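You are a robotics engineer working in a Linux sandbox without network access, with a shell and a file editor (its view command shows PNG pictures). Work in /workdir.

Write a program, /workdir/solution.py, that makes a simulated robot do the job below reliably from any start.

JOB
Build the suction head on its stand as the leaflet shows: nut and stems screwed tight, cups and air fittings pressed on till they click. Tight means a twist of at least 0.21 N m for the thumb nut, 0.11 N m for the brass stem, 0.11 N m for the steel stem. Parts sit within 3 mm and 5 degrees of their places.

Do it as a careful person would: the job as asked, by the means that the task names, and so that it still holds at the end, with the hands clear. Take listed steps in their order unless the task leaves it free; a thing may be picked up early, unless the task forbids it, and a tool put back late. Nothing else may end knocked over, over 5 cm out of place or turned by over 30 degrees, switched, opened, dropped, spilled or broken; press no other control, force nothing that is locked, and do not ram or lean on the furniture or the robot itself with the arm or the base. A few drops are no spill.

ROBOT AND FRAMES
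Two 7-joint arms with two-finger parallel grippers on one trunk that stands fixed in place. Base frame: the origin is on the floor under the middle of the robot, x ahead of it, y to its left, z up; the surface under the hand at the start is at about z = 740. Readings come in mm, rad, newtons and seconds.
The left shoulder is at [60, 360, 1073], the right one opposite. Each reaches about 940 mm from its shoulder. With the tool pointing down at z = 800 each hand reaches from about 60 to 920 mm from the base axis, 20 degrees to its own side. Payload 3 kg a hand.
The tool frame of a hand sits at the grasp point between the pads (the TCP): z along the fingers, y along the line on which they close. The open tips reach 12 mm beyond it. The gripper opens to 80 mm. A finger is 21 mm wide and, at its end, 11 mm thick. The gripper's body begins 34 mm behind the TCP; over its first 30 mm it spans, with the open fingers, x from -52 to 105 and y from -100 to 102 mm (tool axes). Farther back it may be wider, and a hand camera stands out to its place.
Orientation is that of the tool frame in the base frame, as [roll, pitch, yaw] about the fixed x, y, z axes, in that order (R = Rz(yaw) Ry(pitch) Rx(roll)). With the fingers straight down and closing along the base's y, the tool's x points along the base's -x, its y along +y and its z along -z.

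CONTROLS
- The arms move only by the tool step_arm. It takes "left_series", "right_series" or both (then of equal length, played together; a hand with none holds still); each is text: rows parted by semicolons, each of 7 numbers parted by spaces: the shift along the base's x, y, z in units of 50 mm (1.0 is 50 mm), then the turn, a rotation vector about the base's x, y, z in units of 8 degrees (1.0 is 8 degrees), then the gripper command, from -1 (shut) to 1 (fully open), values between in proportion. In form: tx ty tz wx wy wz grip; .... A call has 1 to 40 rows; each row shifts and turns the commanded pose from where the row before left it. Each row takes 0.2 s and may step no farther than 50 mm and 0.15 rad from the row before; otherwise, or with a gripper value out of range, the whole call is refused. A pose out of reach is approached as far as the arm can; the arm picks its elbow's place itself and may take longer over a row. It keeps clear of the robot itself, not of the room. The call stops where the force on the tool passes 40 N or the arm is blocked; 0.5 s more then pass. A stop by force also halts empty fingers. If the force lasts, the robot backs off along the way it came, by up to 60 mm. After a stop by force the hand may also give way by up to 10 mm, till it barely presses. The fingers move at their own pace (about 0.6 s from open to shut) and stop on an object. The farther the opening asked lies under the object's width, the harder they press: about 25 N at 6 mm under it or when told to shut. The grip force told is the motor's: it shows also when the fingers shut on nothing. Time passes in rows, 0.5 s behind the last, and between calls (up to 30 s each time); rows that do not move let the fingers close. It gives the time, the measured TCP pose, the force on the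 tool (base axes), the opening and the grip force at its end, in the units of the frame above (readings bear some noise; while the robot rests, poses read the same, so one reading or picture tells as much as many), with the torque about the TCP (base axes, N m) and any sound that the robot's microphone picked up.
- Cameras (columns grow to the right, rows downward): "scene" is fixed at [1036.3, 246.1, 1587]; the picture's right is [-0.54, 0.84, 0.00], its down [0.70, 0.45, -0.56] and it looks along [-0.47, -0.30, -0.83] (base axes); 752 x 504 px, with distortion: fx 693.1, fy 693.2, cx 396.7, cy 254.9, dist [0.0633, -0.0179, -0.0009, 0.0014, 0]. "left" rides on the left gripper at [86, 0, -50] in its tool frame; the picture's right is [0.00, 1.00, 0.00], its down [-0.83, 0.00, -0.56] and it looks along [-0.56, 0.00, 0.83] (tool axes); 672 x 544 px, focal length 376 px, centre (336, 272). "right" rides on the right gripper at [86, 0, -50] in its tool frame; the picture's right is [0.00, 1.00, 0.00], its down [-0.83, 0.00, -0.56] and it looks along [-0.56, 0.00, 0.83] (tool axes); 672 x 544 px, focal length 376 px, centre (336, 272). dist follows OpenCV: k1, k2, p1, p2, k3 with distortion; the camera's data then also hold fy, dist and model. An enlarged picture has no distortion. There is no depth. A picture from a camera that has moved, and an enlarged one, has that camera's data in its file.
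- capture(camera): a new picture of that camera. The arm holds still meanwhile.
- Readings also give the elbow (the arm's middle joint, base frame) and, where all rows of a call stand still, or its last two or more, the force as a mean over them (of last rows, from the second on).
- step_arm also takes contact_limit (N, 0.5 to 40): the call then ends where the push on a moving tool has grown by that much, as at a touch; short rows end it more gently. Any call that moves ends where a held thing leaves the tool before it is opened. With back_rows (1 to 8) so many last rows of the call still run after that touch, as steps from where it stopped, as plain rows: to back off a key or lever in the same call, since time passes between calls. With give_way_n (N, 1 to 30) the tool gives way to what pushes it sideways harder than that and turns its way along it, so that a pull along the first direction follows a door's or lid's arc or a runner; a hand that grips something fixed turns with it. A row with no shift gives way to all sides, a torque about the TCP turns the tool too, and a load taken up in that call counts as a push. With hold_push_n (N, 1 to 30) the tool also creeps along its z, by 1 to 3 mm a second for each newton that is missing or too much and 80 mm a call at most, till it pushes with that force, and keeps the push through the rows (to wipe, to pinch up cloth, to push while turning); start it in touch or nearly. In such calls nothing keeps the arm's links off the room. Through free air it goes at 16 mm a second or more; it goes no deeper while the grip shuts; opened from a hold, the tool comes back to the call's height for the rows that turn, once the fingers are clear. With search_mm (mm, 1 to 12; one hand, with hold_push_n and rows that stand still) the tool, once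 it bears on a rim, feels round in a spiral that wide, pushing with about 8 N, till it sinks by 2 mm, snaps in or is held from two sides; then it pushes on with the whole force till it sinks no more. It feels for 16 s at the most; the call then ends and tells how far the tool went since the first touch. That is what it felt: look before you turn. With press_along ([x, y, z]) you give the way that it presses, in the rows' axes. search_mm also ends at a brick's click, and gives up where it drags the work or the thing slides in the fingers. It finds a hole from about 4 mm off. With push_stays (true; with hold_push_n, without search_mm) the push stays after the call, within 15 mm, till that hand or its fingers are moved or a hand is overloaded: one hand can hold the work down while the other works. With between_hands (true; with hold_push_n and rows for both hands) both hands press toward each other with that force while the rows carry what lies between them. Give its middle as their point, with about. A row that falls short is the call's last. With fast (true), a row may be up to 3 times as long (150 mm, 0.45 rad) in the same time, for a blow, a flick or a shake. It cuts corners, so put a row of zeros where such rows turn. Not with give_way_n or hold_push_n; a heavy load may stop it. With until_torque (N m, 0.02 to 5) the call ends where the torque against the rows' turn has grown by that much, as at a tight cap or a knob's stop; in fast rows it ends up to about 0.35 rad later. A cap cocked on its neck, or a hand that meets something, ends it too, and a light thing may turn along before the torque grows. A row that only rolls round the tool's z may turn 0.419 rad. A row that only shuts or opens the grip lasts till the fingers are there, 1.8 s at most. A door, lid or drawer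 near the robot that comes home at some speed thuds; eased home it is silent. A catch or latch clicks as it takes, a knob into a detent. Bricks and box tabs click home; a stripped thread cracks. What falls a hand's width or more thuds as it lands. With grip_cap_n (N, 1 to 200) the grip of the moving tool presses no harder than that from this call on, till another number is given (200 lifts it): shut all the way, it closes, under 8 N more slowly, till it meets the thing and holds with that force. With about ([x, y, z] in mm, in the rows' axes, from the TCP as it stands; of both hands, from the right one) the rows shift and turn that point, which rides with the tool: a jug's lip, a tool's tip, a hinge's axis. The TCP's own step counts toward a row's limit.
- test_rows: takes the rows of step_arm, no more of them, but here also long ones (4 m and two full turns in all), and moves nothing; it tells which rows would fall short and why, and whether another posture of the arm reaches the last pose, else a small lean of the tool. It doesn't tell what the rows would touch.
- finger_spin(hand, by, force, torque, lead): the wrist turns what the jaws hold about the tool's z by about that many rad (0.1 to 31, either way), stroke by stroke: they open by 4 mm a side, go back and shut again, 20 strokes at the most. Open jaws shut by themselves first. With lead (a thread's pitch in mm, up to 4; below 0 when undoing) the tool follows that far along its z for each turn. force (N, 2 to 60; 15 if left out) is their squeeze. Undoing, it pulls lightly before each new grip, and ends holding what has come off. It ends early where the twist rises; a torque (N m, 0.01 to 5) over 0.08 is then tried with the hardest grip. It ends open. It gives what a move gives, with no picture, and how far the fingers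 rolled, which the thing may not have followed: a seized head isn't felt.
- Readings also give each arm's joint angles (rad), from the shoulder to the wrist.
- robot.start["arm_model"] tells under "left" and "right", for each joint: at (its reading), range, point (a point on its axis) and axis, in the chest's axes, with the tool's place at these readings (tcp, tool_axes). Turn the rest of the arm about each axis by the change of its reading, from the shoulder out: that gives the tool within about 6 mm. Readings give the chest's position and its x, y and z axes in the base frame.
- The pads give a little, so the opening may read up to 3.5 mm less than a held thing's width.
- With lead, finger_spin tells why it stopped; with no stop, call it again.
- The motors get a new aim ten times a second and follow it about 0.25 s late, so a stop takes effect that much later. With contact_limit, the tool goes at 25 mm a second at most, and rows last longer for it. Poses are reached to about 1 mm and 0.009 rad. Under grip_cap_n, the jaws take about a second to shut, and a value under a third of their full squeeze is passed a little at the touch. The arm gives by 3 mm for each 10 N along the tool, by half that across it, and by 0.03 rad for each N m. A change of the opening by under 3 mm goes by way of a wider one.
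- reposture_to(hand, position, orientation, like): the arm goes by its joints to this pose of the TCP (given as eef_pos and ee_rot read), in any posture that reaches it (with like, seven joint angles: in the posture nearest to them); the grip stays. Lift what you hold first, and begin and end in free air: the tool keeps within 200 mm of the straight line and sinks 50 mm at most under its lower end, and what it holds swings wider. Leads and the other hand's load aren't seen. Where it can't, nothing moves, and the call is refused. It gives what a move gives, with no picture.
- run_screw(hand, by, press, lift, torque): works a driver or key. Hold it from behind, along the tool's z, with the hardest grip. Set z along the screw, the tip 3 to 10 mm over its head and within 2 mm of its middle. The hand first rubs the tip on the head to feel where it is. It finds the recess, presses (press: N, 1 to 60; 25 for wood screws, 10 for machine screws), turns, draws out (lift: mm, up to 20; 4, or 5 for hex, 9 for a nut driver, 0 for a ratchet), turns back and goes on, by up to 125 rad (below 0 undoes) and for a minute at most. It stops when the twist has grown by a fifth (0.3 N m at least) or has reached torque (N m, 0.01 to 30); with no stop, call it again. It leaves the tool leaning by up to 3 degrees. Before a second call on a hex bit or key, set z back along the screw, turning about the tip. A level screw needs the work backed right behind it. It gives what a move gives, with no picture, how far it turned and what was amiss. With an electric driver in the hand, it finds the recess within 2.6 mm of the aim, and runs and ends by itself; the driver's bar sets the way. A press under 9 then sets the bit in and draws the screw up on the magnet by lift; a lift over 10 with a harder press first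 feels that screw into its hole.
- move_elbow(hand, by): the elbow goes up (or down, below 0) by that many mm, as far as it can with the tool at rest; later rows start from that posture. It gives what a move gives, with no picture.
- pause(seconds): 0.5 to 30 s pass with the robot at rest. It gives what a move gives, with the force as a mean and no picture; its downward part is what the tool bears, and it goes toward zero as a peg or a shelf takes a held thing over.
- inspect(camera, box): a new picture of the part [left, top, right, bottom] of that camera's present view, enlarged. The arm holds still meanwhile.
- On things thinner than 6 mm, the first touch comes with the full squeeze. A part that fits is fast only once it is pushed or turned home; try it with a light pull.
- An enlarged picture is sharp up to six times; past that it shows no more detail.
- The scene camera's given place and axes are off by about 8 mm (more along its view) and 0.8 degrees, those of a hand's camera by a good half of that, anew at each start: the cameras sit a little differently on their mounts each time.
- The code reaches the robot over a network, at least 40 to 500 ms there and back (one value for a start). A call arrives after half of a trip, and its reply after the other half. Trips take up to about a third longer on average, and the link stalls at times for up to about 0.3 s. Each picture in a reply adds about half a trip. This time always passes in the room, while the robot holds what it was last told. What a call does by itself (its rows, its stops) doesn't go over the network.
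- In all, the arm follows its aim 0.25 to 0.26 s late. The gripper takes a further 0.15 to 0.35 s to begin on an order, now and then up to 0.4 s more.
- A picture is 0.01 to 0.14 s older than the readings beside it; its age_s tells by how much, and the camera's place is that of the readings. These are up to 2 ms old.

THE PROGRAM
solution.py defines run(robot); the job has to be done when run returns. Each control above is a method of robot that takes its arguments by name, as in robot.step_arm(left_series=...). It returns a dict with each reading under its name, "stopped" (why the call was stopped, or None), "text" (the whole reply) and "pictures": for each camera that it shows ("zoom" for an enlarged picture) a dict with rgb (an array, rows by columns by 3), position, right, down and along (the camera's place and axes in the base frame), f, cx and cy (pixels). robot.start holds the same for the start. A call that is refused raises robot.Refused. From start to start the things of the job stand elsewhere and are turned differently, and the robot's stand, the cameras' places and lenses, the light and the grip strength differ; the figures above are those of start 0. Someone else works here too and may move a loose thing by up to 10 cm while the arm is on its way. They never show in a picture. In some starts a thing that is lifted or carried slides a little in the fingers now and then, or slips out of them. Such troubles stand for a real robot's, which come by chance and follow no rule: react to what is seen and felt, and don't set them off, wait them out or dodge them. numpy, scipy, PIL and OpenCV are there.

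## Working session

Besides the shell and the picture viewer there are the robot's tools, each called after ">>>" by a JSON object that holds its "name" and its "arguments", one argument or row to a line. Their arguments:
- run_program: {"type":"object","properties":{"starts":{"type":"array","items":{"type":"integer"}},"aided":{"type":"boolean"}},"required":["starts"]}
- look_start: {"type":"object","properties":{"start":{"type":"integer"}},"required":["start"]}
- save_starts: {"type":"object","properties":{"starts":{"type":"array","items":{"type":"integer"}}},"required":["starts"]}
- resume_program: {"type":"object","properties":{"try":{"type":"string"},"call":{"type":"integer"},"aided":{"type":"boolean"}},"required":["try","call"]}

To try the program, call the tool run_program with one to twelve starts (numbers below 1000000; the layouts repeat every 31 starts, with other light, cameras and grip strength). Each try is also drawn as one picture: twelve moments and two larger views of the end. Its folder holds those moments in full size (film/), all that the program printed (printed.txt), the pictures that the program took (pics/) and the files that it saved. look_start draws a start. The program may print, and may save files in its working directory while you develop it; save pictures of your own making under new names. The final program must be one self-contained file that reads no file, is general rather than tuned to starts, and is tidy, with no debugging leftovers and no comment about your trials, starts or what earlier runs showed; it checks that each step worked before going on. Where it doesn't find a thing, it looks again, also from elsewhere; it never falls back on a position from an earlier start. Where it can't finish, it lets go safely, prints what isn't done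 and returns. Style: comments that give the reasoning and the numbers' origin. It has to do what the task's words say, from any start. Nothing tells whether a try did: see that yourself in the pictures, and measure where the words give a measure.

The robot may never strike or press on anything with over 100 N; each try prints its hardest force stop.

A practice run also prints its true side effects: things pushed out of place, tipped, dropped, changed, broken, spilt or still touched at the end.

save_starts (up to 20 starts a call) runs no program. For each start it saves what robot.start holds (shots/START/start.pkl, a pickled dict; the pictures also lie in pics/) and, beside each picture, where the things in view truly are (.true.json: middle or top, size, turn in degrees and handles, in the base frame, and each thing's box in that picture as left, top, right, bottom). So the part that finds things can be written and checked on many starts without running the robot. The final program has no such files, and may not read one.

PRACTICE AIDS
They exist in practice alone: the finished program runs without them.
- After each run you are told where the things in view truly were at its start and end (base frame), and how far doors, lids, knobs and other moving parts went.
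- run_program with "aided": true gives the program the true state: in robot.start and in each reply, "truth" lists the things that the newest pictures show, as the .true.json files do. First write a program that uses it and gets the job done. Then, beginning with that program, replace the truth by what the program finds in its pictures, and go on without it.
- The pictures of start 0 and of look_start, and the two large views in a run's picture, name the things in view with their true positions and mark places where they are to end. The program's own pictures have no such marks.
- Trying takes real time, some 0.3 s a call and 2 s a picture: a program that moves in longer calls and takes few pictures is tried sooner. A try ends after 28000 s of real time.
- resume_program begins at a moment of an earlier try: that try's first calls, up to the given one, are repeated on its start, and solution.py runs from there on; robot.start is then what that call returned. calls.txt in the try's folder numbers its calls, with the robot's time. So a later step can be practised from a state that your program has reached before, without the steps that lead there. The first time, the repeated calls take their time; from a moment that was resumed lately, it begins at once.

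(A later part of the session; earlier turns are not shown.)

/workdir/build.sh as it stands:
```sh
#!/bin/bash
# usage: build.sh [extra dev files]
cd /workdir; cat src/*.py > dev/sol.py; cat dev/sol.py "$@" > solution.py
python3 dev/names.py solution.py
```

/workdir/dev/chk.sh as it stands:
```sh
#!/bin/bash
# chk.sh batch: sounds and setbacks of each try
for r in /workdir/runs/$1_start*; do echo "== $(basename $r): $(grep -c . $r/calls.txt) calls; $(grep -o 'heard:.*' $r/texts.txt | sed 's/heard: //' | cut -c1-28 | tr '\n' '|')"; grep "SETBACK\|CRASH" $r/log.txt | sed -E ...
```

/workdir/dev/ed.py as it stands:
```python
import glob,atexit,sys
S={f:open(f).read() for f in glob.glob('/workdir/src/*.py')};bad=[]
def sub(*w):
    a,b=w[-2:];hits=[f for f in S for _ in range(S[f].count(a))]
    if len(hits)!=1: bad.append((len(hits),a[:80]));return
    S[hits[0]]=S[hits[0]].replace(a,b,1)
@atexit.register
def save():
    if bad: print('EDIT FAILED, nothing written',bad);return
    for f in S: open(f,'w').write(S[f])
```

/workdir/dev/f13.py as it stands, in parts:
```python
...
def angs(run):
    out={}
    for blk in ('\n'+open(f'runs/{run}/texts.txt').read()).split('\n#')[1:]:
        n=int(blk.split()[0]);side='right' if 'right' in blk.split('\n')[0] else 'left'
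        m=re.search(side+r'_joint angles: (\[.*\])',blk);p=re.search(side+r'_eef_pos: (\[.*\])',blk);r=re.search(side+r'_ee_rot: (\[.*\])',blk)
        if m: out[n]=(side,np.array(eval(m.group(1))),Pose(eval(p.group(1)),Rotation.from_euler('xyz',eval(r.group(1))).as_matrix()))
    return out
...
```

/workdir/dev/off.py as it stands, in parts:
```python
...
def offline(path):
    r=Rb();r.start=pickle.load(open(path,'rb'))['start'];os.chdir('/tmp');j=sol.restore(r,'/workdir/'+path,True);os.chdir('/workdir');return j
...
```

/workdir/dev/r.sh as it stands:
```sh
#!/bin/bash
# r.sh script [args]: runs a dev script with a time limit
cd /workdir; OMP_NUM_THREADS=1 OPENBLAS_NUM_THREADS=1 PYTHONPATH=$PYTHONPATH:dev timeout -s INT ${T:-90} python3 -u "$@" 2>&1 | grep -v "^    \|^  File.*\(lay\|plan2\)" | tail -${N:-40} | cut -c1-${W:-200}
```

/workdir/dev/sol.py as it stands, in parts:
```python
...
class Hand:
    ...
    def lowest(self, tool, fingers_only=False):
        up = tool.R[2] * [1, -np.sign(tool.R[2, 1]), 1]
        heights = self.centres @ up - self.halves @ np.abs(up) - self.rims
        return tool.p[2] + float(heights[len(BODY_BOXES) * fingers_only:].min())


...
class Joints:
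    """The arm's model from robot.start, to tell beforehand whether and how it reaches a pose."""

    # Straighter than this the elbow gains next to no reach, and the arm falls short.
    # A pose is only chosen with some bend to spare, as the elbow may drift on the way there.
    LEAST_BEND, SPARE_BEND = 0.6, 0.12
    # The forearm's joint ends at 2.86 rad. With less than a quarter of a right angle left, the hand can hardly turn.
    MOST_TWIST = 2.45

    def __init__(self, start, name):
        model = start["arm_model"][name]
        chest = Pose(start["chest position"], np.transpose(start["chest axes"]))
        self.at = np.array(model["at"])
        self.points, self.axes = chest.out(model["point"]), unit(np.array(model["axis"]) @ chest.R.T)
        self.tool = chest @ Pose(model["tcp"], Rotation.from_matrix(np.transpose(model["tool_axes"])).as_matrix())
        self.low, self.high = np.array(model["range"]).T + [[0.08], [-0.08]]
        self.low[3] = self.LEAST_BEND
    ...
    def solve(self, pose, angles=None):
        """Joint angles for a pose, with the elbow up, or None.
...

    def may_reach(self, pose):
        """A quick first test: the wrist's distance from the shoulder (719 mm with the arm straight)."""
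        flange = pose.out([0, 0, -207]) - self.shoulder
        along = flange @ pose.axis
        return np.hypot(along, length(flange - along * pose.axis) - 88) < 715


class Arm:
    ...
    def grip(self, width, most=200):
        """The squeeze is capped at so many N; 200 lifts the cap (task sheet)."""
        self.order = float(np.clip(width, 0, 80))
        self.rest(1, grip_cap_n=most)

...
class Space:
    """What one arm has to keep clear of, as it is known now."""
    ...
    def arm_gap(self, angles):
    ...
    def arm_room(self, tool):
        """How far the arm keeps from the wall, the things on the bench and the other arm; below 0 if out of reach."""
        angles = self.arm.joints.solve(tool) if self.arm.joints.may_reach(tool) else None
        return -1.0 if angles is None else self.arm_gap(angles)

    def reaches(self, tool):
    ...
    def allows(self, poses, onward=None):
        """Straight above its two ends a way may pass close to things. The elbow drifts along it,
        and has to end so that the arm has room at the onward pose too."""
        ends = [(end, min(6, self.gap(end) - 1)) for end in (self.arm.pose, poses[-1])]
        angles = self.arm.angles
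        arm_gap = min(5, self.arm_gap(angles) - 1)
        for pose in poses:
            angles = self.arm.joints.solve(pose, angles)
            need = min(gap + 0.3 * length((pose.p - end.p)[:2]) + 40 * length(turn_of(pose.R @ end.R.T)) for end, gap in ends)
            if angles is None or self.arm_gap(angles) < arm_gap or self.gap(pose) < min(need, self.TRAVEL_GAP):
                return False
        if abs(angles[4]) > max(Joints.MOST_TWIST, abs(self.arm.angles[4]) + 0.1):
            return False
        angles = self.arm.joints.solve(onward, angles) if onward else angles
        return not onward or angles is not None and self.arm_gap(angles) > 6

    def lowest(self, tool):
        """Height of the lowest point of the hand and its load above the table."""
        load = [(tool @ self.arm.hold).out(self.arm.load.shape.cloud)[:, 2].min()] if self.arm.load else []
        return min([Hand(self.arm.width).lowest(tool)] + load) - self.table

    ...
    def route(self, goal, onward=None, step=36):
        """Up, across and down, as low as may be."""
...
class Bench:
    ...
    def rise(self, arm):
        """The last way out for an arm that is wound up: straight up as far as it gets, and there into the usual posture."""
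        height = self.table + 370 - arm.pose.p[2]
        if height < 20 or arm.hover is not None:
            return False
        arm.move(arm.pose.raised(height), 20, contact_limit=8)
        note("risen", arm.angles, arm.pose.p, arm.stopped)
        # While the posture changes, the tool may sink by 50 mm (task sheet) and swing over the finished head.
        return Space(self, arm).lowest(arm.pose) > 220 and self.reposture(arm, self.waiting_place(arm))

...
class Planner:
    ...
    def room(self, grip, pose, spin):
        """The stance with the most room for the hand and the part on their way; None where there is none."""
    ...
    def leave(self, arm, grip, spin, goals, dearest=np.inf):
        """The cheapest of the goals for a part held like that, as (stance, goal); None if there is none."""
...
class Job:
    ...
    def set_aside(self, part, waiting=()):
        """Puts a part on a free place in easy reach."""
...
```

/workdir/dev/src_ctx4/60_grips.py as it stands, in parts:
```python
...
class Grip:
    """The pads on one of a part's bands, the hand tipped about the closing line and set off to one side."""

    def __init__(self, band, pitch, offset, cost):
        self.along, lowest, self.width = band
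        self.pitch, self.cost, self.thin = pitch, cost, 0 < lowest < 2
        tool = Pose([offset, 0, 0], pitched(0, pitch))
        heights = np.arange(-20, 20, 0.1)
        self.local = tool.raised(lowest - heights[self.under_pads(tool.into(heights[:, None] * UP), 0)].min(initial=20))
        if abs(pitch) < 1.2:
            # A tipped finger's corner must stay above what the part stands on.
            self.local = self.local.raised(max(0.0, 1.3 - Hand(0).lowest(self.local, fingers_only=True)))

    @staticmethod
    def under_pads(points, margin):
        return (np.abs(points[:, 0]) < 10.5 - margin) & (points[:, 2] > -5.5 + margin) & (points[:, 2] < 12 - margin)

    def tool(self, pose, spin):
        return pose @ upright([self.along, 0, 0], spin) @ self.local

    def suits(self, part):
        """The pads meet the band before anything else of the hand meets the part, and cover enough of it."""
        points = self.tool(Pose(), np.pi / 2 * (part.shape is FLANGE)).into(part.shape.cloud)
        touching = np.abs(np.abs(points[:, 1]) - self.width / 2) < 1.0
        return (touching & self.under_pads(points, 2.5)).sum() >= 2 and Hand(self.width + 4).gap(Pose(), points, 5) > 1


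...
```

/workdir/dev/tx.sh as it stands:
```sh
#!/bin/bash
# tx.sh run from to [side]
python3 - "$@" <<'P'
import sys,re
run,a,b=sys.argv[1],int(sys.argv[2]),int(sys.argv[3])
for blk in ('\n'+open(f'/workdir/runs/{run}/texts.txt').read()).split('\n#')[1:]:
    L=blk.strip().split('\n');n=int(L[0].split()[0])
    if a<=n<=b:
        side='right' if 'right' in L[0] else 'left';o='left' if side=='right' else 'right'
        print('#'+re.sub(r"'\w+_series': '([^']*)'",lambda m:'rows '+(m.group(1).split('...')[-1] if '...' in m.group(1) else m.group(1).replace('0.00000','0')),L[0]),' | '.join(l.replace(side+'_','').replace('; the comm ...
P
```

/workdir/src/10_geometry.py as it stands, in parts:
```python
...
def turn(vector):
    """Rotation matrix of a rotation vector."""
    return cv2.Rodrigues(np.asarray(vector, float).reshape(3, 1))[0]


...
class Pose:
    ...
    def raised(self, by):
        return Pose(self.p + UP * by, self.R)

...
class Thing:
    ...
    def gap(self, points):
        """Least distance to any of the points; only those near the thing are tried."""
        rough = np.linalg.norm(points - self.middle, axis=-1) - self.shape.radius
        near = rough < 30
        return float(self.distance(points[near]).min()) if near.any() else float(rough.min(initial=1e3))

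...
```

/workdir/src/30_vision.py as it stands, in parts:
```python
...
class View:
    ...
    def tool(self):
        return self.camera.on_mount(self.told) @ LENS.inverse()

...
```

```bash
cd /workdir; for r in runs/03[0-9]_* runs/04*; do awk -v r=$(basename $r) '/plan washer|aside washer [0-9]+ \(/{p=$0} /width .* 31.800/{print r, $0, "<<", p}' $r/log.txt; done | sed -E 's/ t=[0-9]+ cpu=[0-9]+//g; s/ +/ /g' | awk '{print $4, $0}' | sort -n | cut -c1-190 | awk 'NR<14 || NR%12==0'; dev/tx.sh 042_start147 307 315 | cut -c1-260
```

```text
0.200 039_start131 [142] width 0.200 31.800 [-0.42 -0.78 -1.4 ] 200 << [137] plan washer ('left', (0.0), ([ 0., 0., -1.]), 0, ([ 0. , 0. , 13.3]), (45.8, ([ 0., 0., 50.])), (45.8, ([ 0., 0.,
28.500 038_start95 [33] width 28.500 31.800 [-0.63 0.1 -0.32] 200 << [28] aside washer 8 ('left', (4.02), ([-0.56, 0. , -0.83]), ([ 6. , 0. , 17.13]), ([600. , -92.01, 739.86]), 0.0, 0.0, (4
28.500 039_start126 [33] width 28.500 31.800 [-0.29 -0.94 -1.15] 200 << [28] aside washer 8 ('left', (4.12), ([-0.56, 0. , -0.83]), ([ 6. , 0. , 17.13]), ([600. , -92.01, 740.5 ]), 0.0, 0.0,
28.500 039_start134 [151] width 28.500 31.800 [ 0.33 1. -0.62] 200 << [146] plan washer ('right', (0.02), ([ 0., 0., -1.]), 0, ([ 0. , 0. , 13.3]), (45.8, ([ 0., 0., 50.])), (45.8, ([ 0., 0.
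28.600 037_start82 [153] width 28.600 31.800 [ 0.24 -0.14 -1.49] 200 << [147] plan washer ('left', (2.08), ([-0.43, 0. , -0.9 ]), 0, ([ 0. , 0. , 16.67]), (45.8, ([ 0., 0., 50.])), (45.8, ([
28.600 037_start88 [136] width 28.600 31.800 [-1.73 -0.96 0.31] 200 << [131] plan washer ('left', (0.0), ([ 0., 0., -1.]), 0, ([ 0. , 0. , 13.3]), (45.8, ([ 0., 0., 50.])), (45.8, ([ 0., 0.,
28.600 039_start126 [144] width 28.600 31.800 [-0.22 0.04 -1.6 ] 200 << [139] plan washer ('right', (0.01), ([ 0., 0., -1.]), 0, ([ 0. , 0. , 13.3]), (45.8, ([ 0., 0., 50.])), (45.8, ([ 0., 
28.600 039_start150 [120] width 28.600 31.800 [ 1.07 0.57 -0.81] 200 << [115] plan washer ('left', (0.0), ([ 0., 0., -1.]), 0, ([ 0. , 0. , 13.3]), (45.8, ([ 0., 0., 50.])), (45.8, ([ 0., 0.
28.600 042_start147 [310] width 28.600 31.800 [ 0.47 0.55 -1.19] 200 << [304] plan washer ('left', (1.69), ([-0.43, 0. , -0.9 ]), 0, ([ 0. , 0. , 16.67]), (45.8, ([ 0., 0., 50.])), (45.8, ([
28.600 042_start148 [119] width 28.600 31.800 [-1.06 0.48 -0.77] 200 << [113] plan washer ('left', (0.77), ([ 0., 0., -1.]), 0, ([ 3. , 0. , 13.3]), (45.8, ([ 0., 0., 50.])), (45.8, ([ 0., 0
28.700 037_start88 [121] width 28.700 31.800 [ 2.27 -1.79 -1.05] 200 << [116] plan washer ('left', (0.0), ([ 0., 0., -1.]), 0, ([ 0. , 0. , 13.3]), (45.8, ([ 0., 0., 50.])), (45.8, ([ 0., 0.
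28.700 037_start89 [121] width 28.700 31.800 [ 0.14 0.07 -0.07] 200 << [116] plan washer ('right', (0.02), ([ 0., 0., -1.]), 0, ([ 0. , 0. , 13.3]), (45.8, ([ 0., 0., 50.])), (45.8, ([ 0., 0
28.700 038_start95 [175] width 28.700 31.800 [ 0.19 -0.22 -1.25] 200 << [170] plan washer ('right', (0.01), ([ 0., 0., -1.]), 0, ([ 0. , 0. , 13.3]), (45.8, ([ 0., 0., 50.])), (45.8, ([ 0., 
29.000 038_start119 [140] width 29.000 31.800 [1.52 0.48 0.17] 200 << [135] plan washer ('left', (0.0), ([ 0., 0., -1.]), 0, ([ 0. , 0. , 13.3]), (45.8, ([ 0., 0., 50.])), (45.8, ([ 0., 0., 
30.000 037_start92 [169] width 30.000 31.800 [-0.48 0.09 -0.15] 200 << [163] plan washer ('left', (0.77), ([ 0., 0., -1.]), 0, ([-3. , 0. , 13.3]), (45.8, ([ 0., 0., 50.])), (45.8, ([ 0., 0.
30.600 038_start102 [154] width 30.600 31.800 [ 1.42 -0.74 0.59] 200 << [149] plan washer ('right', (0.01), ([ 0., 0., -1.]), 0, ([ 0. , 0. , 13.3]), (45.8, ([ 0., 0., 50.])), (45.8, ([ 0., 
30.900 039_start137 [146] width 30.900 31.800 [-1.62 1.13 -1.32] 200 << [141] plan washer ('left', (0.0), ([ 0., 0., -1.]), 0, ([ 0. , 0. , 13.3]), (45.8, ([ 0., 0., 50.])), (45.8, ([ 0., 0.
#307 inspect {'camera': 'left', 'box': [238, 286, 415, 429]} 
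#308 step_arm {rows x6, 'contact_limit': 6} time_s: 818.6 | eef_pos: [523.1, 185.4, 761.3] | ee_rot: [-3.138, -0.452, -0.788] | contact_force: [1.1, 0.0, -0.5] | gripper_width: 45.7 | finger_force: 0.2
#309 step_arm {rows x5, 'contact_limit': 3} time_s: 820.9 | eef_pos: [522.9, 185.8, 755.4] | ee_rot: [-3.138, -0.452, -0.788] | contact_force: [-0.2, 1.0, 0.0] | gripper_width: 45.7 | finger_force: 0.0 | stopped in row 5 (left hand): the force on the tool chan
#310 step_arm {rows 0 0 0 0 0 0 -1.00000, 'grip_cap_n': 200} time_s: 823.0 | eef_pos: [523.2, 185.6, 755.4] | ee_rot: [3.138, -0.447, -0.784] | contact_force: [-0.3, -0.6, -0.1] | mean force: [0.18, -0.15, 0.11] | gripper_width: 28.6 | finger_force: 37.9
#311 step_arm {rows x6, 'contact_limit': 15} time_s: 826.3 | eef_pos: [522.9, 184.2, 806.5] | ee_rot: [3.138, -0.447, -0.784] | contact_force: [-0.2, -0.4, -0.8] | gripper_width: 28.6 | finger_force: 38.3
#312 inspect {'camera': 'left', 'box': [171, 288, 487, 544]} 
#313 step_arm {rows x30} time_s: 830.1 | eef_pos: [521.8, 173.2, 844.2] | ee_rot: [-2.932, -0.287, -1.428] | contact_force: [-0.2, 0.0, 0.2] | gripper_width: 0.0 | finger_force: 25.3 | heard: thud, thud | stopped in row 8 (left hand): the held thing left the t
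#314 pause {'seconds': 1.0} time_s: 832.0 | eef_pos: [521.9, 173.2, 844.1] | ee_rot: [-2.932, -0.287, -1.428] | contact_force: [-0.2, -0.1, -0.4] | mean force: [-0.03, -0.14, 0.19] | gripper_width: 0.0 | finger_force: 25.5
#315 step_arm {rows 0 0 0 0 0 0 -0.75000, 'grip_cap_n': 200} time_s: 833.7 | eef_pos: [521.9, 173.2, 844.1] | ee_rot: [-2.932, -0.287, -1.428] | contact_force: [-0.3, 0.9, -0.1] | mean force: [-0.07, -0.04, -0.17] | gripper_width: 9.9 | finger_force: 0.0
```

```bash
cd /workdir; cat > dev/g2.py <<'EOF'
from f13 import *
j=offline('runs/042_start124/state_257.pkl');b=j.bench;a=b.arms[0];A=angs('042_start124')
_,q,T=A[269];a.angles,a.pose=q,T;S=Space(b,a)
print(T.axis,S.arm_gap(q),S.gap(T))
for h in range(0,320,20):
    q2=a.joints.solve(T.raised(h),q);print(h,q2,q2 is not None and round(S.arm_gap(q2)),round(S.lowest(T.raised(h))))
    if q2 is not None:q=q2
# would the route have been refused now?
_,a.angles,a.pose=A[264];a.width=a.order=28
r=S.route(A[265][2],A[267][2]);print(r and len(r))
if r:
    q=a.angles
    for p in r:q=a.joints.solve(p,q)
    print(q)
EOF
dev/r.sh dev/g2.py
```

```text
[ 0.62  0.   -0.79] 103.09736724361687 30.0
0 [ 2.16  0.82 -0.95  2.42  2.81 -0.07  1.77] 103 52
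20 [ 2.19  0.76 -0.99  2.43  2.78 -0.1   1.75] 123 72
40 [ 2.22  0.7  -1.04  2.45  2.75 -0.14  1.74] 144 92
60 [ 2.26  0.65 -1.1   2.45  2.72 -0.18  1.72] 165 112
80 [ 2.3   0.59 -1.16  2.46  2.69 -0.23  1.71] 185 132
100 [ 2.35  0.54 -1.22  2.46  2.67 -0.27  1.69] 202 152
120 [ 2.41  0.48 -1.29  2.46  2.64 -0.32  1.68] 201 172
140 [ 2.48  0.43 -1.37  2.45  2.61 -0.38  1.67] 198 192
160 [ 2.57  0.38 -1.46  2.44  2.58 -0.43  1.66] 196 212
180 [ 2.67  0.34 -1.57  2.43  2.56 -0.49  1.64] 195 232
200 None False 252
220 None False 272
240 None False 292
260 None False 312
280 None False 332
300 None False 352
36
[ 2.38  0.98 -0.95  2.58  2.1   0.1  -3.57]
```

```bash
cd /workdir/dev; cat > e.py <<'EOF'
from ed import *
sub('''        if abs(angles[4]) > max(Joints.MOST_TWIST, abs(self.arm.angles[4]) + 0.1):
''','''        if Joints.wound_up(angles) and not Joints.wound_up(self.arm.angles):
''')
sub('''    # The forearm's joint ends at 2.86 rad. With less than a quarter of a right angle left, the hand can hardly turn.
    MOST_TWIST = 2.45
''','')
sub('''    def may_reach(self, pose):''','''    @staticmethod
    def wound_up(angles):
        """The upper arm points backward, or the forearm is within 0.4 rad of its end: few ways lead on from there."""
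        return abs(angles[0]) > 1.8 or abs(angles[4]) > 2.45

    def may_reach(self, pose):''')
sub('''lowest(arm.pose) > 220 and''','''lowest(arm.pose) > 200 and''')
EOF
python3 e.py; cd ..; ./build.sh dev/harness.py; dev/r.sh dev/g2.py | tail -2; (T=1500 N=60 W=400 dev/r.sh dev/lay.py 0 6 12 18 23 29 7 15 2 > /tmp/dry1.txt &)
```

```text
40
[-0.95 -0.76  2.09  2.88  0.01 -0.34 -1.81]
```

```bash
cd /workdir/dev; cat > e.py <<'EOF'
from ed import *
sub('''        """The upper arm points backward, or the forearm is within 0.4 rad of its end: few ways lead on from there."""
        return abs(angles[0]) > 1.8 or abs(angles[4]) > 2.45
''','''        """The upper arm points backward, or the forearm is within 0.4 rad of its end: few ways lead on from there."""
        return max(abs(angles[0]), abs(angles[2])) > 1.8 or abs(angles[4]) > 2.45
''')
sub('''        return -1.0 if angles is None else self.arm_gap(angles)
''','''        if angles is None:
            return -1.0
        # A forearm that has to turn by more than a right angle tends to wind the arm up; that counts as little room.
        return min(self.arm_gap(angles), 9.0 if abs(angles[4]) > 1.6 else np.inf)
''')
EOF
python3 e.py; cd ..; ./build.sh dev/harness.py; dev/r.sh dev/g2.py | tail -2; cat > dev/g3.py <<'EOF'
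from f13 import *
for st in (257,):
    j=offline(f'runs/042_start124/state_{st}.pkl');b=j.bench
    for p in b.parts:
        if p.name=='black cup': part=p
    part.examined=True
    j.hands.take=lambda p,pl:print(pl.arm.joints.solve(pl.grip.tool(pl.goal,pl.leave.spin)))
    j.set_aside(part)
EOF
dev/r.sh dev/g3.py
```

```text
41
[ 0.5   0.2   0.31  2.68 -1.96  0.57 -0.46]
aside black cup 8 None
aside black cup 8 None
aside black cup 24 None
aside black cup 24 None
aside black cup 16 ('left', np.float64(8.39), array([-0.96,  0.  ,  0.28]), array([9.5, 0. , 5.1]), array([351.6 ,  27.61, 747.87]), 1.19, 0.0, (42.6, array([ 0.,  0., 50.])))
[ 0.89  0.49  0.12  2.34 -1.07  0.82 -0.4 ]
```

```bash
cd /workdir; pkill -f dev/lay.py; sleep 1; cp -r src dev/src_b043; (T=2000 N=60 W=400 dev/r.sh dev/lay.py 0 6 12 18 23 29 7 15 2 > /tmp/dry1.txt 2>&1 &)
```

```text
(no output)
```

>>> {"name": "run_program", "arguments": {
  "starts": [186,192,198,209,215,197,202,205,206,207,208,211]
}}

```text
start 186: the program ran to its end; ended at 1113 s after 373 calls; force stops 0; side effects: none; picture: runs/043_start186/film.png
truly, at the start (base frame, mm): tool flange middle [788.0, 43.0, 772.0], turned -90.0 degrees; spacer middle [587.0, 151.0, 747.0], turned -57.0 degrees; tool arm middle [676.0, -72.0, 745.0], turned -169.0 degrees; thick washer middle [506.0, -18.0, 744.0], turned -169.0 degrees; brass stem middle [443.0, -193.0, 770.0], turned 26.0 degrees; suction cup middle [467.0, -19.0, 753.0], turned 136.0 degrees; steel stem middle [725.0, -153.0, 770.0], turned -26.0 degrees; suction cup middle [526.0, 114.0, 750.0], turned 151.0 degrees; air fitting middle [538.0, -122.0, 754.0], turned -27.0 degrees; air fitting middle [631.0, -153.0, 754.0], turned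 -75.0 degrees; thumb nut middle [723.0, 100.0, 749.0], turned -161.0 degrees; leaflet middle [586.0, -330.0, 873.0], turned 177.0 degrees
truly, at the end (base frame, mm): tool flange middle [635.0, 50.0, 802.0], turned -1.0 degrees; spacer middle [634.0, 50.0, 795.0], turned -2.0 degrees; tool arm middle [558.0, 50.0, 807.0], turned 180.0 degrees; thick washer middle [634.0, 50.0, 816.0], turned -144.0 degrees; brass stem middle [545.0, 50.0, 834.0], turned 43.0 degrees; suction cup middle [545.0, 50.0, 869.0], turned 150.0 degrees; steel stem middle [469.0, 50.0, 834.0], turned 102.0 degrees; suction cup middle [469.0, 50.0, 869.0], turned -1.0 degrees; air fitting middle [507.0, 50.0, 819.0], turned -131.0 degrees; air fitting middle [583.0, 50.0, 819.0], turned 46.0 degrees; thumb nut middle [635.0, 50.0, 829.0], turned -139.0 degrees; leaflet middle [586.0, -330.0, 873.0], turned 177.0 degrees
The suction head is built.

start 192: the program ran to its end; ended at 1307 s after 416 calls; force stops 0; side effects: none; picture: runs/043_start192/film.png
truly, at the start (base frame, mm): tool flange middle [821.0, 89.0, 772.0], turned 4.0 degrees; spacer middle [561.0, -50.0, 747.0], turned 77.0 degrees; tool arm middle [688.0, -130.0, 745.0], turned 180.0 degrees; thick washer middle [503.0, 121.0, 744.0], turned 76.0 degrees; brass stem middle [669.0, -190.0, 770.0], turned 28.0 degrees; suction cup middle [693.0, -95.0, 753.0], turned 161.0 degrees; steel stem middle [545.0, -161.0, 749.0], turned -117.0 degrees; suction cup middle [414.0, 31.0, 753.0], turned 114.0 degrees; air fitting middle [290.0, -138.0, 754.0], turned -160.0 degrees; air fitting middle [639.0, -59.0, 754.0], turned -167.0 degrees; thumb nut middle [865.0, 21.0, 749.0], turned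 102.0 degrees; leaflet middle [511.0, -327.0, 873.0], turned -179.0 degrees
truly, at the end (base frame, mm): tool flange middle [635.0, 50.0, 802.0], turned 180.0 degrees; spacer middle [635.0, 50.0, 795.0], turned 180.0 degrees; tool arm middle [559.0, 49.0, 807.0], turned -180.0 degrees; thick washer middle [635.0, 50.0, 816.0], turned 85.0 degrees; brass stem middle [545.0, 49.0, 834.0], turned -166.0 degrees; suction cup middle [545.0, 49.0, 869.0], turned 162.0 degrees; steel stem middle [469.0, 48.0, 834.0], turned 153.0 degrees; suction cup middle [469.0, 48.0, 869.0], turned 161.0 degrees; air fitting middle [507.0, 48.0, 819.0], turned -83.0 degrees; air fitting middle [583.0, 49.0, 819.0], turned -92.0 degrees; thumb nut middle [635.0, 50.0, 829.0], turned -103.0 degrees; leaflet middle [511.0, -328.0, 873.0], turned -179.0 degrees
The suction head is built.

start 198: the program ran to its end; ended at 1084 s after 357 calls; force stops 0; side effects: none; picture: runs/043_start198/film.png
truly, at the start (base frame, mm): tool flange middle [673.0, -34.0, 772.0], turned 5.0 degrees; spacer middle [790.0, 109.0, 747.0], turned 43.0 degrees; tool arm middle [836.0, -27.0, 745.0], turned -129.0 degrees; thick washer middle [821.0, 191.0, 744.0], turned -155.0 degrees; brass stem middle [603.0, 161.0, 751.0], turned -136.0 degrees; suction cup middle [795.0, -56.0, 763.0], turned -114.0 degrees; steel stem middle [742.0, -2.0, 770.0], turned 33.0 degrees; suction cup middle [858.0, -19.0, 763.0], turned 107.0 degrees; air fitting middle [652.0, -239.0, 754.0], turned -38.0 degrees; air fitting middle [478.0, -204.0, 754.0], turned 58.0 degrees; thumb nut middle [747.0, 246.0, 749.0], turned -147.0 degrees
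truly, at the end (base frame, mm): tool flange middle [661.0, 96.0, 802.0], turned 44.0 degrees; spacer middle [661.0, 96.0, 795.0], turned 44.0 degrees; tool arm middle [607.0, 42.0, 807.0], turned -135.0 degrees; thick washer middle [661.0, 96.0, 816.0], turned -171.0 degrees; brass stem middle [597.0, 33.0, 834.0], turned 39.0 degrees; suction cup middle [597.0, 33.0, 869.0], turned -84.0 degrees; steel stem middle [543.0, -21.0, 834.0], turned 3.0 degrees; suction cup middle [543.0, -21.0, 869.0], turned -27.0 degrees; air fitting middle [624.0, 60.0, 819.0], turned -55.0 degrees; air fitting middle [570.0, 6.0, 819.0], turned 73.0 degrees; thumb nut middle [661.0, 96.0, 829.0], turned 173.0 degrees
The suction head is built.

start 209: the program ran to its end; ended at 1205 s after 428 calls; force stops 0; side effects: none; picture: runs/043_start209/film.png
truly, at the start (base frame, mm): tool flange middle [674.0, 302.0, 772.0], turned -131.0 degrees; spacer middle [786.0, 284.0, 747.0], turned 177.0 degrees; tool arm middle [807.0, 178.0, 745.0], turned -134.0 degrees; thick washer middle [522.0, 186.0, 744.0], turned -163.0 degrees; brass stem middle [447.0, 152.0, 751.0], turned 45.0 degrees; suction cup middle [806.0, 74.0, 753.0], turned -172.0 degrees; steel stem middle [552.0, -219.0, 770.0], turned 85.0 degrees; suction cup middle [520.0, 189.0, 757.0], turned 46.0 degrees; air fitting middle [578.0, 42.0, 754.0], turned -11.0 degrees; air fitting middle [668.0, -48.0, 754.0], turned -92.0 degrees; thumb nut middle [708.0, 224.0, 749.0], turned -134.0 degrees; leaflet middle [816.0, -169.0, 873.0], turned -128.0 degrees
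truly, at the end (base frame, mm): tool flange middle [590.0, 166.0, 802.0], turned -136.0 degrees; spacer middle [590.0, 166.0, 795.0], turned 44.0 degrees; tool arm middle [537.0, 112.0, 807.0], turned -135.0 degrees; thick washer middle [590.0, 166.0, 816.0], turned 159.0 degrees; brass stem middle [527.0, 102.0, 834.0], turned 63.0 degrees; suction cup middle [527.0, 102.0, 869.0], turned -67.0 degrees; steel stem middle [473.0, 48.0, 834.0], turned 115.0 degrees; suction cup middle [473.0, 48.0, 869.0], turned 70.0 degrees; air fitting middle [500.0, 75.0, 819.0], turned 154.0 degrees; air fitting middle [554.0, 129.0, 819.0], turned -168.0 degrees; thumb nut middle [590.0, 166.0, 829.0], turned 169.0 degrees
The suction head is built.

start 215: the program ran to its end; ended at 1600 s after 481 calls; force stops 0; side effects: none; picture: runs/043_start215/film.png
truly, at the start (base frame, mm): tool flange middle [847.0, -151.0, 772.0], turned 30.0 degrees; spacer middle [878.0, 56.0, 747.0], turned -55.0 degrees; tool arm middle [671.0, -59.0, 745.0], turned -146.0 degrees; thick washer middle [359.0, 66.0, 744.0], turned -93.0 degrees; brass stem middle [495.0, 26.0, 780.0], turned 153.0 degrees; suction cup middle [684.0, -12.0, 760.0], turned 126.0 degrees; steel stem middle [510.0, 120.0, 770.0], turned 116.0 degrees; suction cup middle [616.0, -131.0, 749.0], turned 30.0 degrees; air fitting middle [416.0, 126.0, 754.0], turned -158.0 degrees; air fitting middle [529.0, -170.0, 754.0], turned -29.0 degrees; thumb nut middle [607.0, 121.0, 749.0], turned 111.0 degrees; leaflet middle [565.0, -340.0, 873.0], turned -170.0 degrees
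truly, at the end (base frame, mm): tool flange middle [635.0, 50.0, 802.0], turned -1.0 degrees; spacer middle [636.0, 49.0, 795.0], turned -1.0 degrees; tool arm middle [559.0, 50.0, 807.0], turned 180.0 degrees; thick washer middle [636.0, 50.0, 816.0], turned -107.0 degrees; brass stem middle [545.0, 50.0, 834.0], turned 168.0 degrees; suction cup middle [545.0, 50.0, 869.0], turned 38.0 degrees; steel stem middle [469.0, 50.0, 834.0], turned 110.0 degrees; suction cup middle [469.0, 50.0, 869.0], turned 86.0 degrees; air fitting middle [583.0, 50.0, 819.0], turned 101.0 degrees; air fitting middle [507.0, 50.0, 819.0], turned -149.0 degrees; thumb nut middle [635.0, 50.0, 829.0], turned -105.0 degrees; leaflet middle [565.0, -340.0, 873.0], turned -170.0 degrees
The suction head is built.

start 197: the program ran to its end; ended at 1247 s after 363 calls; force stops 0; side effects: none; picture: runs/043_start197/film.png
truly, at the start (base frame, mm): tool flange middle [762.0, 43.0, 772.0], turned 117.0 degrees; spacer middle [881.0, -44.0, 747.0], turned 9.0 degrees; tool arm middle [696.0, -121.0, 745.0], turned 3.0 degrees; thick washer middle [671.0, 84.0, 744.0], turned 127.0 degrees; brass stem middle [772.0, -187.0, 770.0], turned -100.0 degrees; suction cup middle [702.0, -75.0, 753.0], turned 161.0 degrees; steel stem middle [576.0, 39.0, 780.0], turned -53.0 degrees; suction cup middle [640.0, -106.0, 763.0], turned 17.0 degrees; air fitting middle [412.0, 66.0, 754.0], turned 30.0 degrees; air fitting middle [536.0, -184.0, 754.0], turned -106.0 degrees; thumb nut middle [697.0, -206.0, 749.0], turned 72.0 degrees; leaflet middle [538.0, -389.0, 873.0], turned 176.0 degrees; seal carton middle [875.0, -425.0, 755.0], turned -178.0 degrees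; seal carton middle [872.0, -482.0, 755.0], turned 177.0 degrees
truly, at the end (base frame, mm): tool flange middle [635.0, 0.0, 802.0], turned 179.0 degrees; spacer middle [635.0, 0.0, 795.0], turned -1.0 degrees; tool arm middle [559.0, 0.0, 807.0], turned 180.0 degrees; thick washer middle [635.0, 0.0, 816.0], turned 136.0 degrees; brass stem middle [545.0, 0.0, 834.0], turned -85.0 degrees; suction cup middle [545.0, 0.0, 869.0], turned 162.0 degrees; steel stem middle [469.0, 0.0, 834.0], turned -115.0 degrees; suction cup middle [469.0, 0.0, 869.0], turned 57.0 degrees; air fitting middle [507.0, 0.0, 819.0], turned 90.0 degrees; air fitting middle [583.0, 0.0, 819.0], turned -16.0 degrees; thumb nut middle [635.0, 0.0, 829.0], turned 60.0 degrees; leaflet middle [538.0, -389.0, 873.0], turned 176.0 degrees
The suction head is built.

start 202: the program ran to its end; ended at 1091 s after 335 calls; force stops 0; side effects: none; picture: runs/043_start202/film.png
truly, at the start (base frame, mm): tool flange middle [676.0, 240.0, 772.0], turned 18.0 degrees; spacer middle [741.0, 359.0, 747.0], turned 84.0 degrees; tool arm middle [730.0, 112.0, 745.0], turned -156.0 degrees; thick washer middle [498.0, 233.0, 744.0], turned 84.0 degrees; brass stem middle [833.0, 83.0, 770.0], turned -94.0 degrees; suction cup middle [629.0, 19.0, 753.0], turned 159.0 degrees; steel stem middle [417.0, 9.0, 770.0], turned 46.0 degrees; suction cup middle [481.0, -31.0, 753.0], turned 145.0 degrees; air fitting middle [642.0, -105.0, 754.0], turned -121.0 degrees; air fitting middle [510.0, 52.0, 764.0], turned -151.0 degrees; thumb nut middle [836.0, 266.0, 749.0], turned 87.0 degrees; leaflet middle [824.0, -137.0, 873.0], turned -141.0 degrees
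truly, at the end (base frame, mm): tool flange middle [590.0, 166.0, 802.0], turned 44.0 degrees; spacer middle [590.0, 166.0, 795.0], turned -137.0 degrees; tool arm middle [536.0, 112.0, 807.0], turned -135.0 degrees; thick washer middle [590.0, 166.0, 816.0], turned 100.0 degrees; brass stem middle [526.0, 103.0, 834.0], turned 13.0 degrees; suction cup middle [526.0, 103.0, 869.0], turned 159.0 degrees; steel stem middle [472.0, 49.0, 834.0], turned 81.0 degrees; suction cup middle [472.0, 49.0, 869.0], turned 130.0 degrees; air fitting middle [553.0, 129.0, 819.0], turned 133.0 degrees; air fitting middle [499.0, 76.0, 819.0], turned -47.0 degrees; thumb nut middle [590.0, 166.0, 829.0], turned 49.0 degrees
The suction head is built.

start 205: the program ran to its end; ended at 1009 s after 324 calls; force stops 0; side effects: none; picture: runs/043_start205/film.png
truly, at the start (base frame, mm): tool flange middle [698.0, 211.0, 772.0], turned -105.0 degrees; spacer middle [828.0, 190.0, 747.0], turned 82.0 degrees; tool arm middle [814.0, -61.0, 745.0], turned -139.0 degrees; thick washer middle [770.0, -1.0, 744.0], turned 109.0 degrees; brass stem middle [568.0, 109.0, 770.0], turned -121.0 degrees; suction cup middle [711.0, 57.0, 753.0], turned 117.0 degrees; steel stem middle [589.0, 39.0, 780.0], turned -118.0 degrees; suction cup middle [653.0, -33.0, 753.0], turned 126.0 degrees; air fitting middle [640.0, -250.0, 754.0], turned 131.0 degrees; air fitting middle [397.0, -104.0, 754.0], turned 99.0 degrees; thumb nut middle [857.0, 277.0, 749.0], turned 10.0 degrees
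truly, at the end (base frame, mm): tool flange middle [661.0, 96.0, 802.0], turned 44.0 degrees; spacer middle [662.0, 96.0, 795.0], turned -136.0 degrees; tool arm middle [607.0, 42.0, 807.0], turned -135.0 degrees; thick washer middle [662.0, 95.0, 816.0], turned 21.0 degrees; brass stem middle [597.0, 32.0, 834.0], turned -152.0 degrees; suction cup middle [597.0, 32.0, 869.0], turned -124.0 degrees; steel stem middle [544.0, -21.0, 834.0], turned -105.0 degrees; suction cup middle [544.0, -21.0, 869.0], turned 66.0 degrees; air fitting middle [624.0, 59.0, 819.0], turned 116.0 degrees; air fitting middle [570.0, 5.0, 819.0], turned 144.0 degrees; thumb nut middle [661.0, 96.0, 829.0], turned 34.0 degrees
The suction head is built.

start 206: the program ran to its end; ended at 1848 s after 590 calls; force stops 1, the hardest at 40 N; side effects: none; picture: runs/043_start206/film.png
truly, at the start (base frame, mm): tool flange middle [752.0, 39.0, 772.0], turned -73.0 degrees; spacer middle [845.0, -75.0, 747.0], turned 37.0 degrees; tool arm middle [735.0, -202.0, 745.0], turned -170.0 degrees; thick washer middle [854.0, 54.0, 744.0], turned -137.0 degrees; brass stem middle [622.0, -103.0, 770.0], turned 123.0 degrees; suction cup middle [607.0, 62.0, 753.0], turned -85.0 degrees; steel stem middle [520.0, -4.0, 780.0], turned 102.0 degrees; suction cup middle [516.0, -146.0, 753.0], turned -65.0 degrees; air fitting middle [420.0, -230.0, 754.0], turned 155.0 degrees; air fitting middle [510.0, 39.0, 764.0], turned -114.0 degrees; thumb nut middle [535.0, -183.0, 749.0], turned 173.0 degrees; leaflet middle [566.0, -399.0, 873.0], turned -172.0 degrees
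truly, at the end (base frame, mm): tool flange middle [635.0, 0.0, 802.0], turned 0.0 degrees; spacer middle [636.0, 0.0, 795.0], turned -1.0 degrees; tool arm middle [559.0, -1.0, 807.0], turned -180.0 degrees; thick washer middle [636.0, -1.0, 816.0], turned -9.0 degrees; brass stem middle [546.0, -1.0, 834.0], turned 122.0 degrees; suction cup middle [546.0, -1.0, 869.0], turned 124.0 degrees; steel stem middle [470.0, -1.0, 834.0], turned 120.0 degrees; suction cup middle [470.0, -1.0, 869.0], turned -154.0 degrees; air fitting middle [584.0, -1.0, 819.0], turned -99.0 degrees; air fitting middle [508.0, -1.0, 819.0], turned -58.0 degrees; thumb nut middle [635.0, 0.0, 829.0], turned 103.0 degrees; leaflet middle [566.0, -399.0, 873.0], turned -172.0 degrees
The suction head is built.

start 207: the program ran to its end; ended at 1059 s after 358 calls; force stops 0; side effects: none; picture: runs/043_start207/film.png
truly, at the start (base frame, mm): tool flange middle [780.0, 172.0, 772.0], turned -31.0 degrees; spacer middle [889.0, 60.0, 747.0], turned -19.0 degrees; tool arm middle [766.0, -38.0, 745.0], turned -90.0 degrees; thick washer middle [696.0, 195.0, 744.0], turned 63.0 degrees; brass stem middle [627.0, 172.0, 770.0], turned -76.0 degrees; suction cup middle [586.0, -70.0, 753.0], turned 56.0 degrees; steel stem middle [585.0, 14.0, 780.0], turned 14.0 degrees; suction cup middle [749.0, 6.0, 763.0], turned -105.0 degrees; air fitting middle [409.0, -62.0, 754.0], turned -94.0 degrees; air fitting middle [613.0, 44.0, 764.0], turned -50.0 degrees; thumb nut middle [818.0, 300.0, 749.0], turned -92.0 degrees; leaflet middle [888.0, -248.0, 873.0], turned -135.0 degrees
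truly, at the end (base frame, mm): tool flange middle [661.0, 96.0, 802.0], turned 44.0 degrees; spacer middle [662.0, 96.0, 795.0], turned 44.0 degrees; tool arm middle [608.0, 41.0, 807.0], turned -135.0 degrees; thick washer middle [661.0, 96.0, 816.0], turned 109.0 degrees; brass stem middle [598.0, 32.0, 834.0], turned -91.0 degrees; suction cup middle [598.0, 32.0, 869.0], turned -153.0 degrees; steel stem middle [545.0, -22.0, 834.0], turned 48.0 degrees; suction cup middle [545.0, -22.0, 869.0], turned -122.0 degrees; air fitting middle [625.0, 59.0, 819.0], turned 41.0 degrees; air fitting middle [571.0, 5.0, 819.0], turned -34.0 degrees; thumb nut middle [661.0, 96.0, 829.0], turned -148.0 degrees
The suction head is built.

start 208: the program ran to its end; ended at 1071 s after 307 calls; force stops 1, the hardest at 40 N; side effects: none; picture: runs/043_start208/film.png
truly, at the start (base frame, mm): tool flange middle [637.0, 79.0, 772.0], turned 165.0 degrees; spacer middle [842.0, 24.0, 747.0], turned -81.0 degrees; tool arm middle [664.0, -133.0, 745.0], turned -51.0 degrees; thick washer middle [406.0, -254.0, 744.0], turned 116.0 degrees; brass stem middle [548.0, -161.0, 770.0], turned 55.0 degrees; suction cup middle [363.0, -54.0, 753.0], turned 100.0 degrees; steel stem middle [543.0, 79.0, 770.0], turned 99.0 degrees; suction cup middle [624.0, -94.0, 763.0], turned 72.0 degrees; air fitting middle [323.0, -254.0, 754.0], turned -52.0 degrees; air fitting middle [489.0, -241.0, 754.0], turned -80.0 degrees; thumb nut middle [744.0, 64.0, 749.0], turned -100.0 degrees; leaflet middle [590.0, -410.0, 873.0], turned -176.0 degrees
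truly, at the end (base frame, mm): tool flange middle [635.0, 0.0, 802.0], turned 179.0 degrees; spacer middle [635.0, 0.0, 795.0], turned -2.0 degrees; tool arm middle [558.0, 0.0, 807.0], turned 180.0 degrees; thick washer middle [635.0, 0.0, 816.0], turned 145.0 degrees; brass stem middle [545.0, 0.0, 834.0], turned 71.0 degrees; suction cup middle [545.0, 0.0, 869.0], turned 130.0 degrees; steel stem middle [469.0, 1.0, 834.0], turned 88.0 degrees; suction cup middle [469.0, 1.0, 869.0], turned 28.0 degrees; air fitting middle [507.0, 0.0, 819.0], turned 53.0 degrees; air fitting middle [583.0, 0.0, 819.0], turned 26.0 degrees; thumb nut middle [635.0, 0.0, 829.0], turned -110.0 degrees; leaflet middle [590.0, -410.0, 873.0], turned -176.0 degrees
The suction head is built.

start 211: the program ran to its end; ended at 1170 s after 371 calls; force stops 0; side effects: none; picture: runs/043_start211/film.png
truly, at the start (base frame, mm): tool flange middle [633.0, 48.0, 772.0], turned 41.0 degrees; spacer middle [790.0, 339.0, 747.0], turned -66.0 degrees; tool arm middle [721.0, 1.0, 745.0], turned -125.0 degrees; thick washer middle [688.0, 120.0, 744.0], turned 51.0 degrees; brass stem middle [720.0, 186.0, 770.0], turned -13.0 degrees; suction cup middle [498.0, -120.0, 769.0], turned -163.0 degrees; steel stem middle [493.0, -30.0, 770.0], turned 80.0 degrees; suction cup middle [751.0, 14.0, 763.0], turned -176.0 degrees; air fitting middle [535.0, 124.0, 764.0], turned -175.0 degrees; air fitting middle [477.0, 131.0, 754.0], turned -54.0 degrees; thumb nut middle [795.0, 190.0, 749.0], turned -129.0 degrees; leaflet middle [842.0, -169.0, 873.0], turned -142.0 degrees
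truly, at the end (base frame, mm): tool flange middle [591.0, 166.0, 802.0], turned 44.0 degrees; spacer middle [591.0, 166.0, 795.0], turned 43.0 degrees; tool arm middle [537.0, 112.0, 807.0], turned -135.0 degrees; thick washer middle [591.0, 166.0, 816.0], turned -41.0 degrees; brass stem middle [527.0, 103.0, 834.0], turned -41.0 degrees; suction cup middle [527.0, 103.0, 869.0], turned -107.0 degrees; steel stem middle [473.0, 49.0, 834.0], turned 83.0 degrees; suction cup middle [473.0, 49.0, 869.0], turned 169.0 degrees; air fitting middle [500.0, 76.0, 819.0], turned 109.0 degrees; air fitting middle [554.0, 130.0, 819.0], turned -145.0 degrees; thumb nut middle [591.0, 166.0, 829.0], turned -170.0 degrees
The suction head is built.
```

```bash
cd /workdir; dev/chk.sh 043 12; cat /tmp/dry1.txt; grep -h "^stopped.*40\|passed 40\|hardest" runs/043_start20[68]/texts.txt | head
```

```text
== 043_start186: 373 calls; snap|snap|snap|snap|
[75] the steel stem isn't where it should be;
== 043_start192: 416 calls; snap|snap|snap|snap|
[228] the hand met something beside the steel stem;
== 043_start197: 363 calls; snap|snap|snap|snap|
[81] the spacer has slipped;
== 043_start198: 357 calls; snap|snap|snap|snap|
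[46] the spacer isn't where it should be;
== 043_start202: 335 calls; snap|snap|snap|snap|

== 043_start205: 324 calls; snap|snap|snap|snap|

== 043_start206: 590 calls; snap|snap|snap|snap|
[35] the tool flange has slid in the fingers;[97] the tool arm has slipped;[129] the tool arm doesn't go in;[165] the tool arm doesn't go in;[198] the tool arm doesn't go in;[237] the tool arm doesn't go in;[246] the tool arm isn't where it should be;[446] there is no way to grip the steel stem;
== 043_start207: 358 calls; snap|snap|snap|snap|

== 043_start208: 307 calls; snap|snap|snap|snap|

== 043_start209: 428 calls; snap|snap|thud|snap|snap|
[303] the orange cup doesn't click;[337] the inner air fitting has slipped;
== 043_start211: 371 calls; snap|snap|snap|snap|
[235] the black cup isn't where it should be;
== 043_start215: 481 calls; snap|snap|snap|snap|
[98] the black cup isn't where it should be;[117] the fingers didn't close on the black cup as they should;[137] the fingers didn't close on the black cup as they should;[210] the fingers didn't close on the tool arm as they should;
0 [635.  50.] 10 orange cup✗x3, orange cup(l7), steel stem(l2), black cup(l1), orange cup(l6) 71.8s 
6 [635.  50.] 1 [tool arm 5.52], thumb nut(l3), brass stem(l1), steel stem✗x2, steel stem(l7), steel stem(r6 skew) 171.8s 
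12 [661.  95.] 3 black cup(r2), orange cup(r2), steel stem(r1), brass stem✗x2, brass stem(l5), brass stem(l4) 142.7s 
18 [635.  50.] 4 inner air fitting✗x2, inner air fitting(r7), [inner air fitting 7.22] 93.1s 
23 [590. 166.] 12 orange cup(l4), brass stem(l4) 94.9s 
29 [635.  50.] 14 black cup✗x2, black cup(l8), brass stem(r1), orange cup(r4), thumb nut(l2), black cup(r4) 122.5s 
7 [635.  50.] 16 brass stem✗, brass stem(l6), orange cup(l2), brass stem(l6) 90.9s 
15 [590. 166.] 21 black cup(l2) 33.6s 
2 [735.  50.] 24 washer(l6), orange cup(l3), outer air fitting(l2) 48.5s 
stops so far: 1, the hardest at 40 N
stopped in row 1 (right hand): the force on the tool passed its limit at 40 N (the readings are from after the stop); the commanded pose is now the measured one
stops so far: 1, the hardest at 40 N
stops so far: 1, the hardest at 40 N
stops so far: 1, the hardest at 40 N
stops so far: 1, the hardest at 40 N
stops so far: 1, the hardest at 40 N
stops so far: 1, the hardest at 40 N
stops so far: 1, the hardest at 40 N
stops so far: 1, the hardest at 40 N
```

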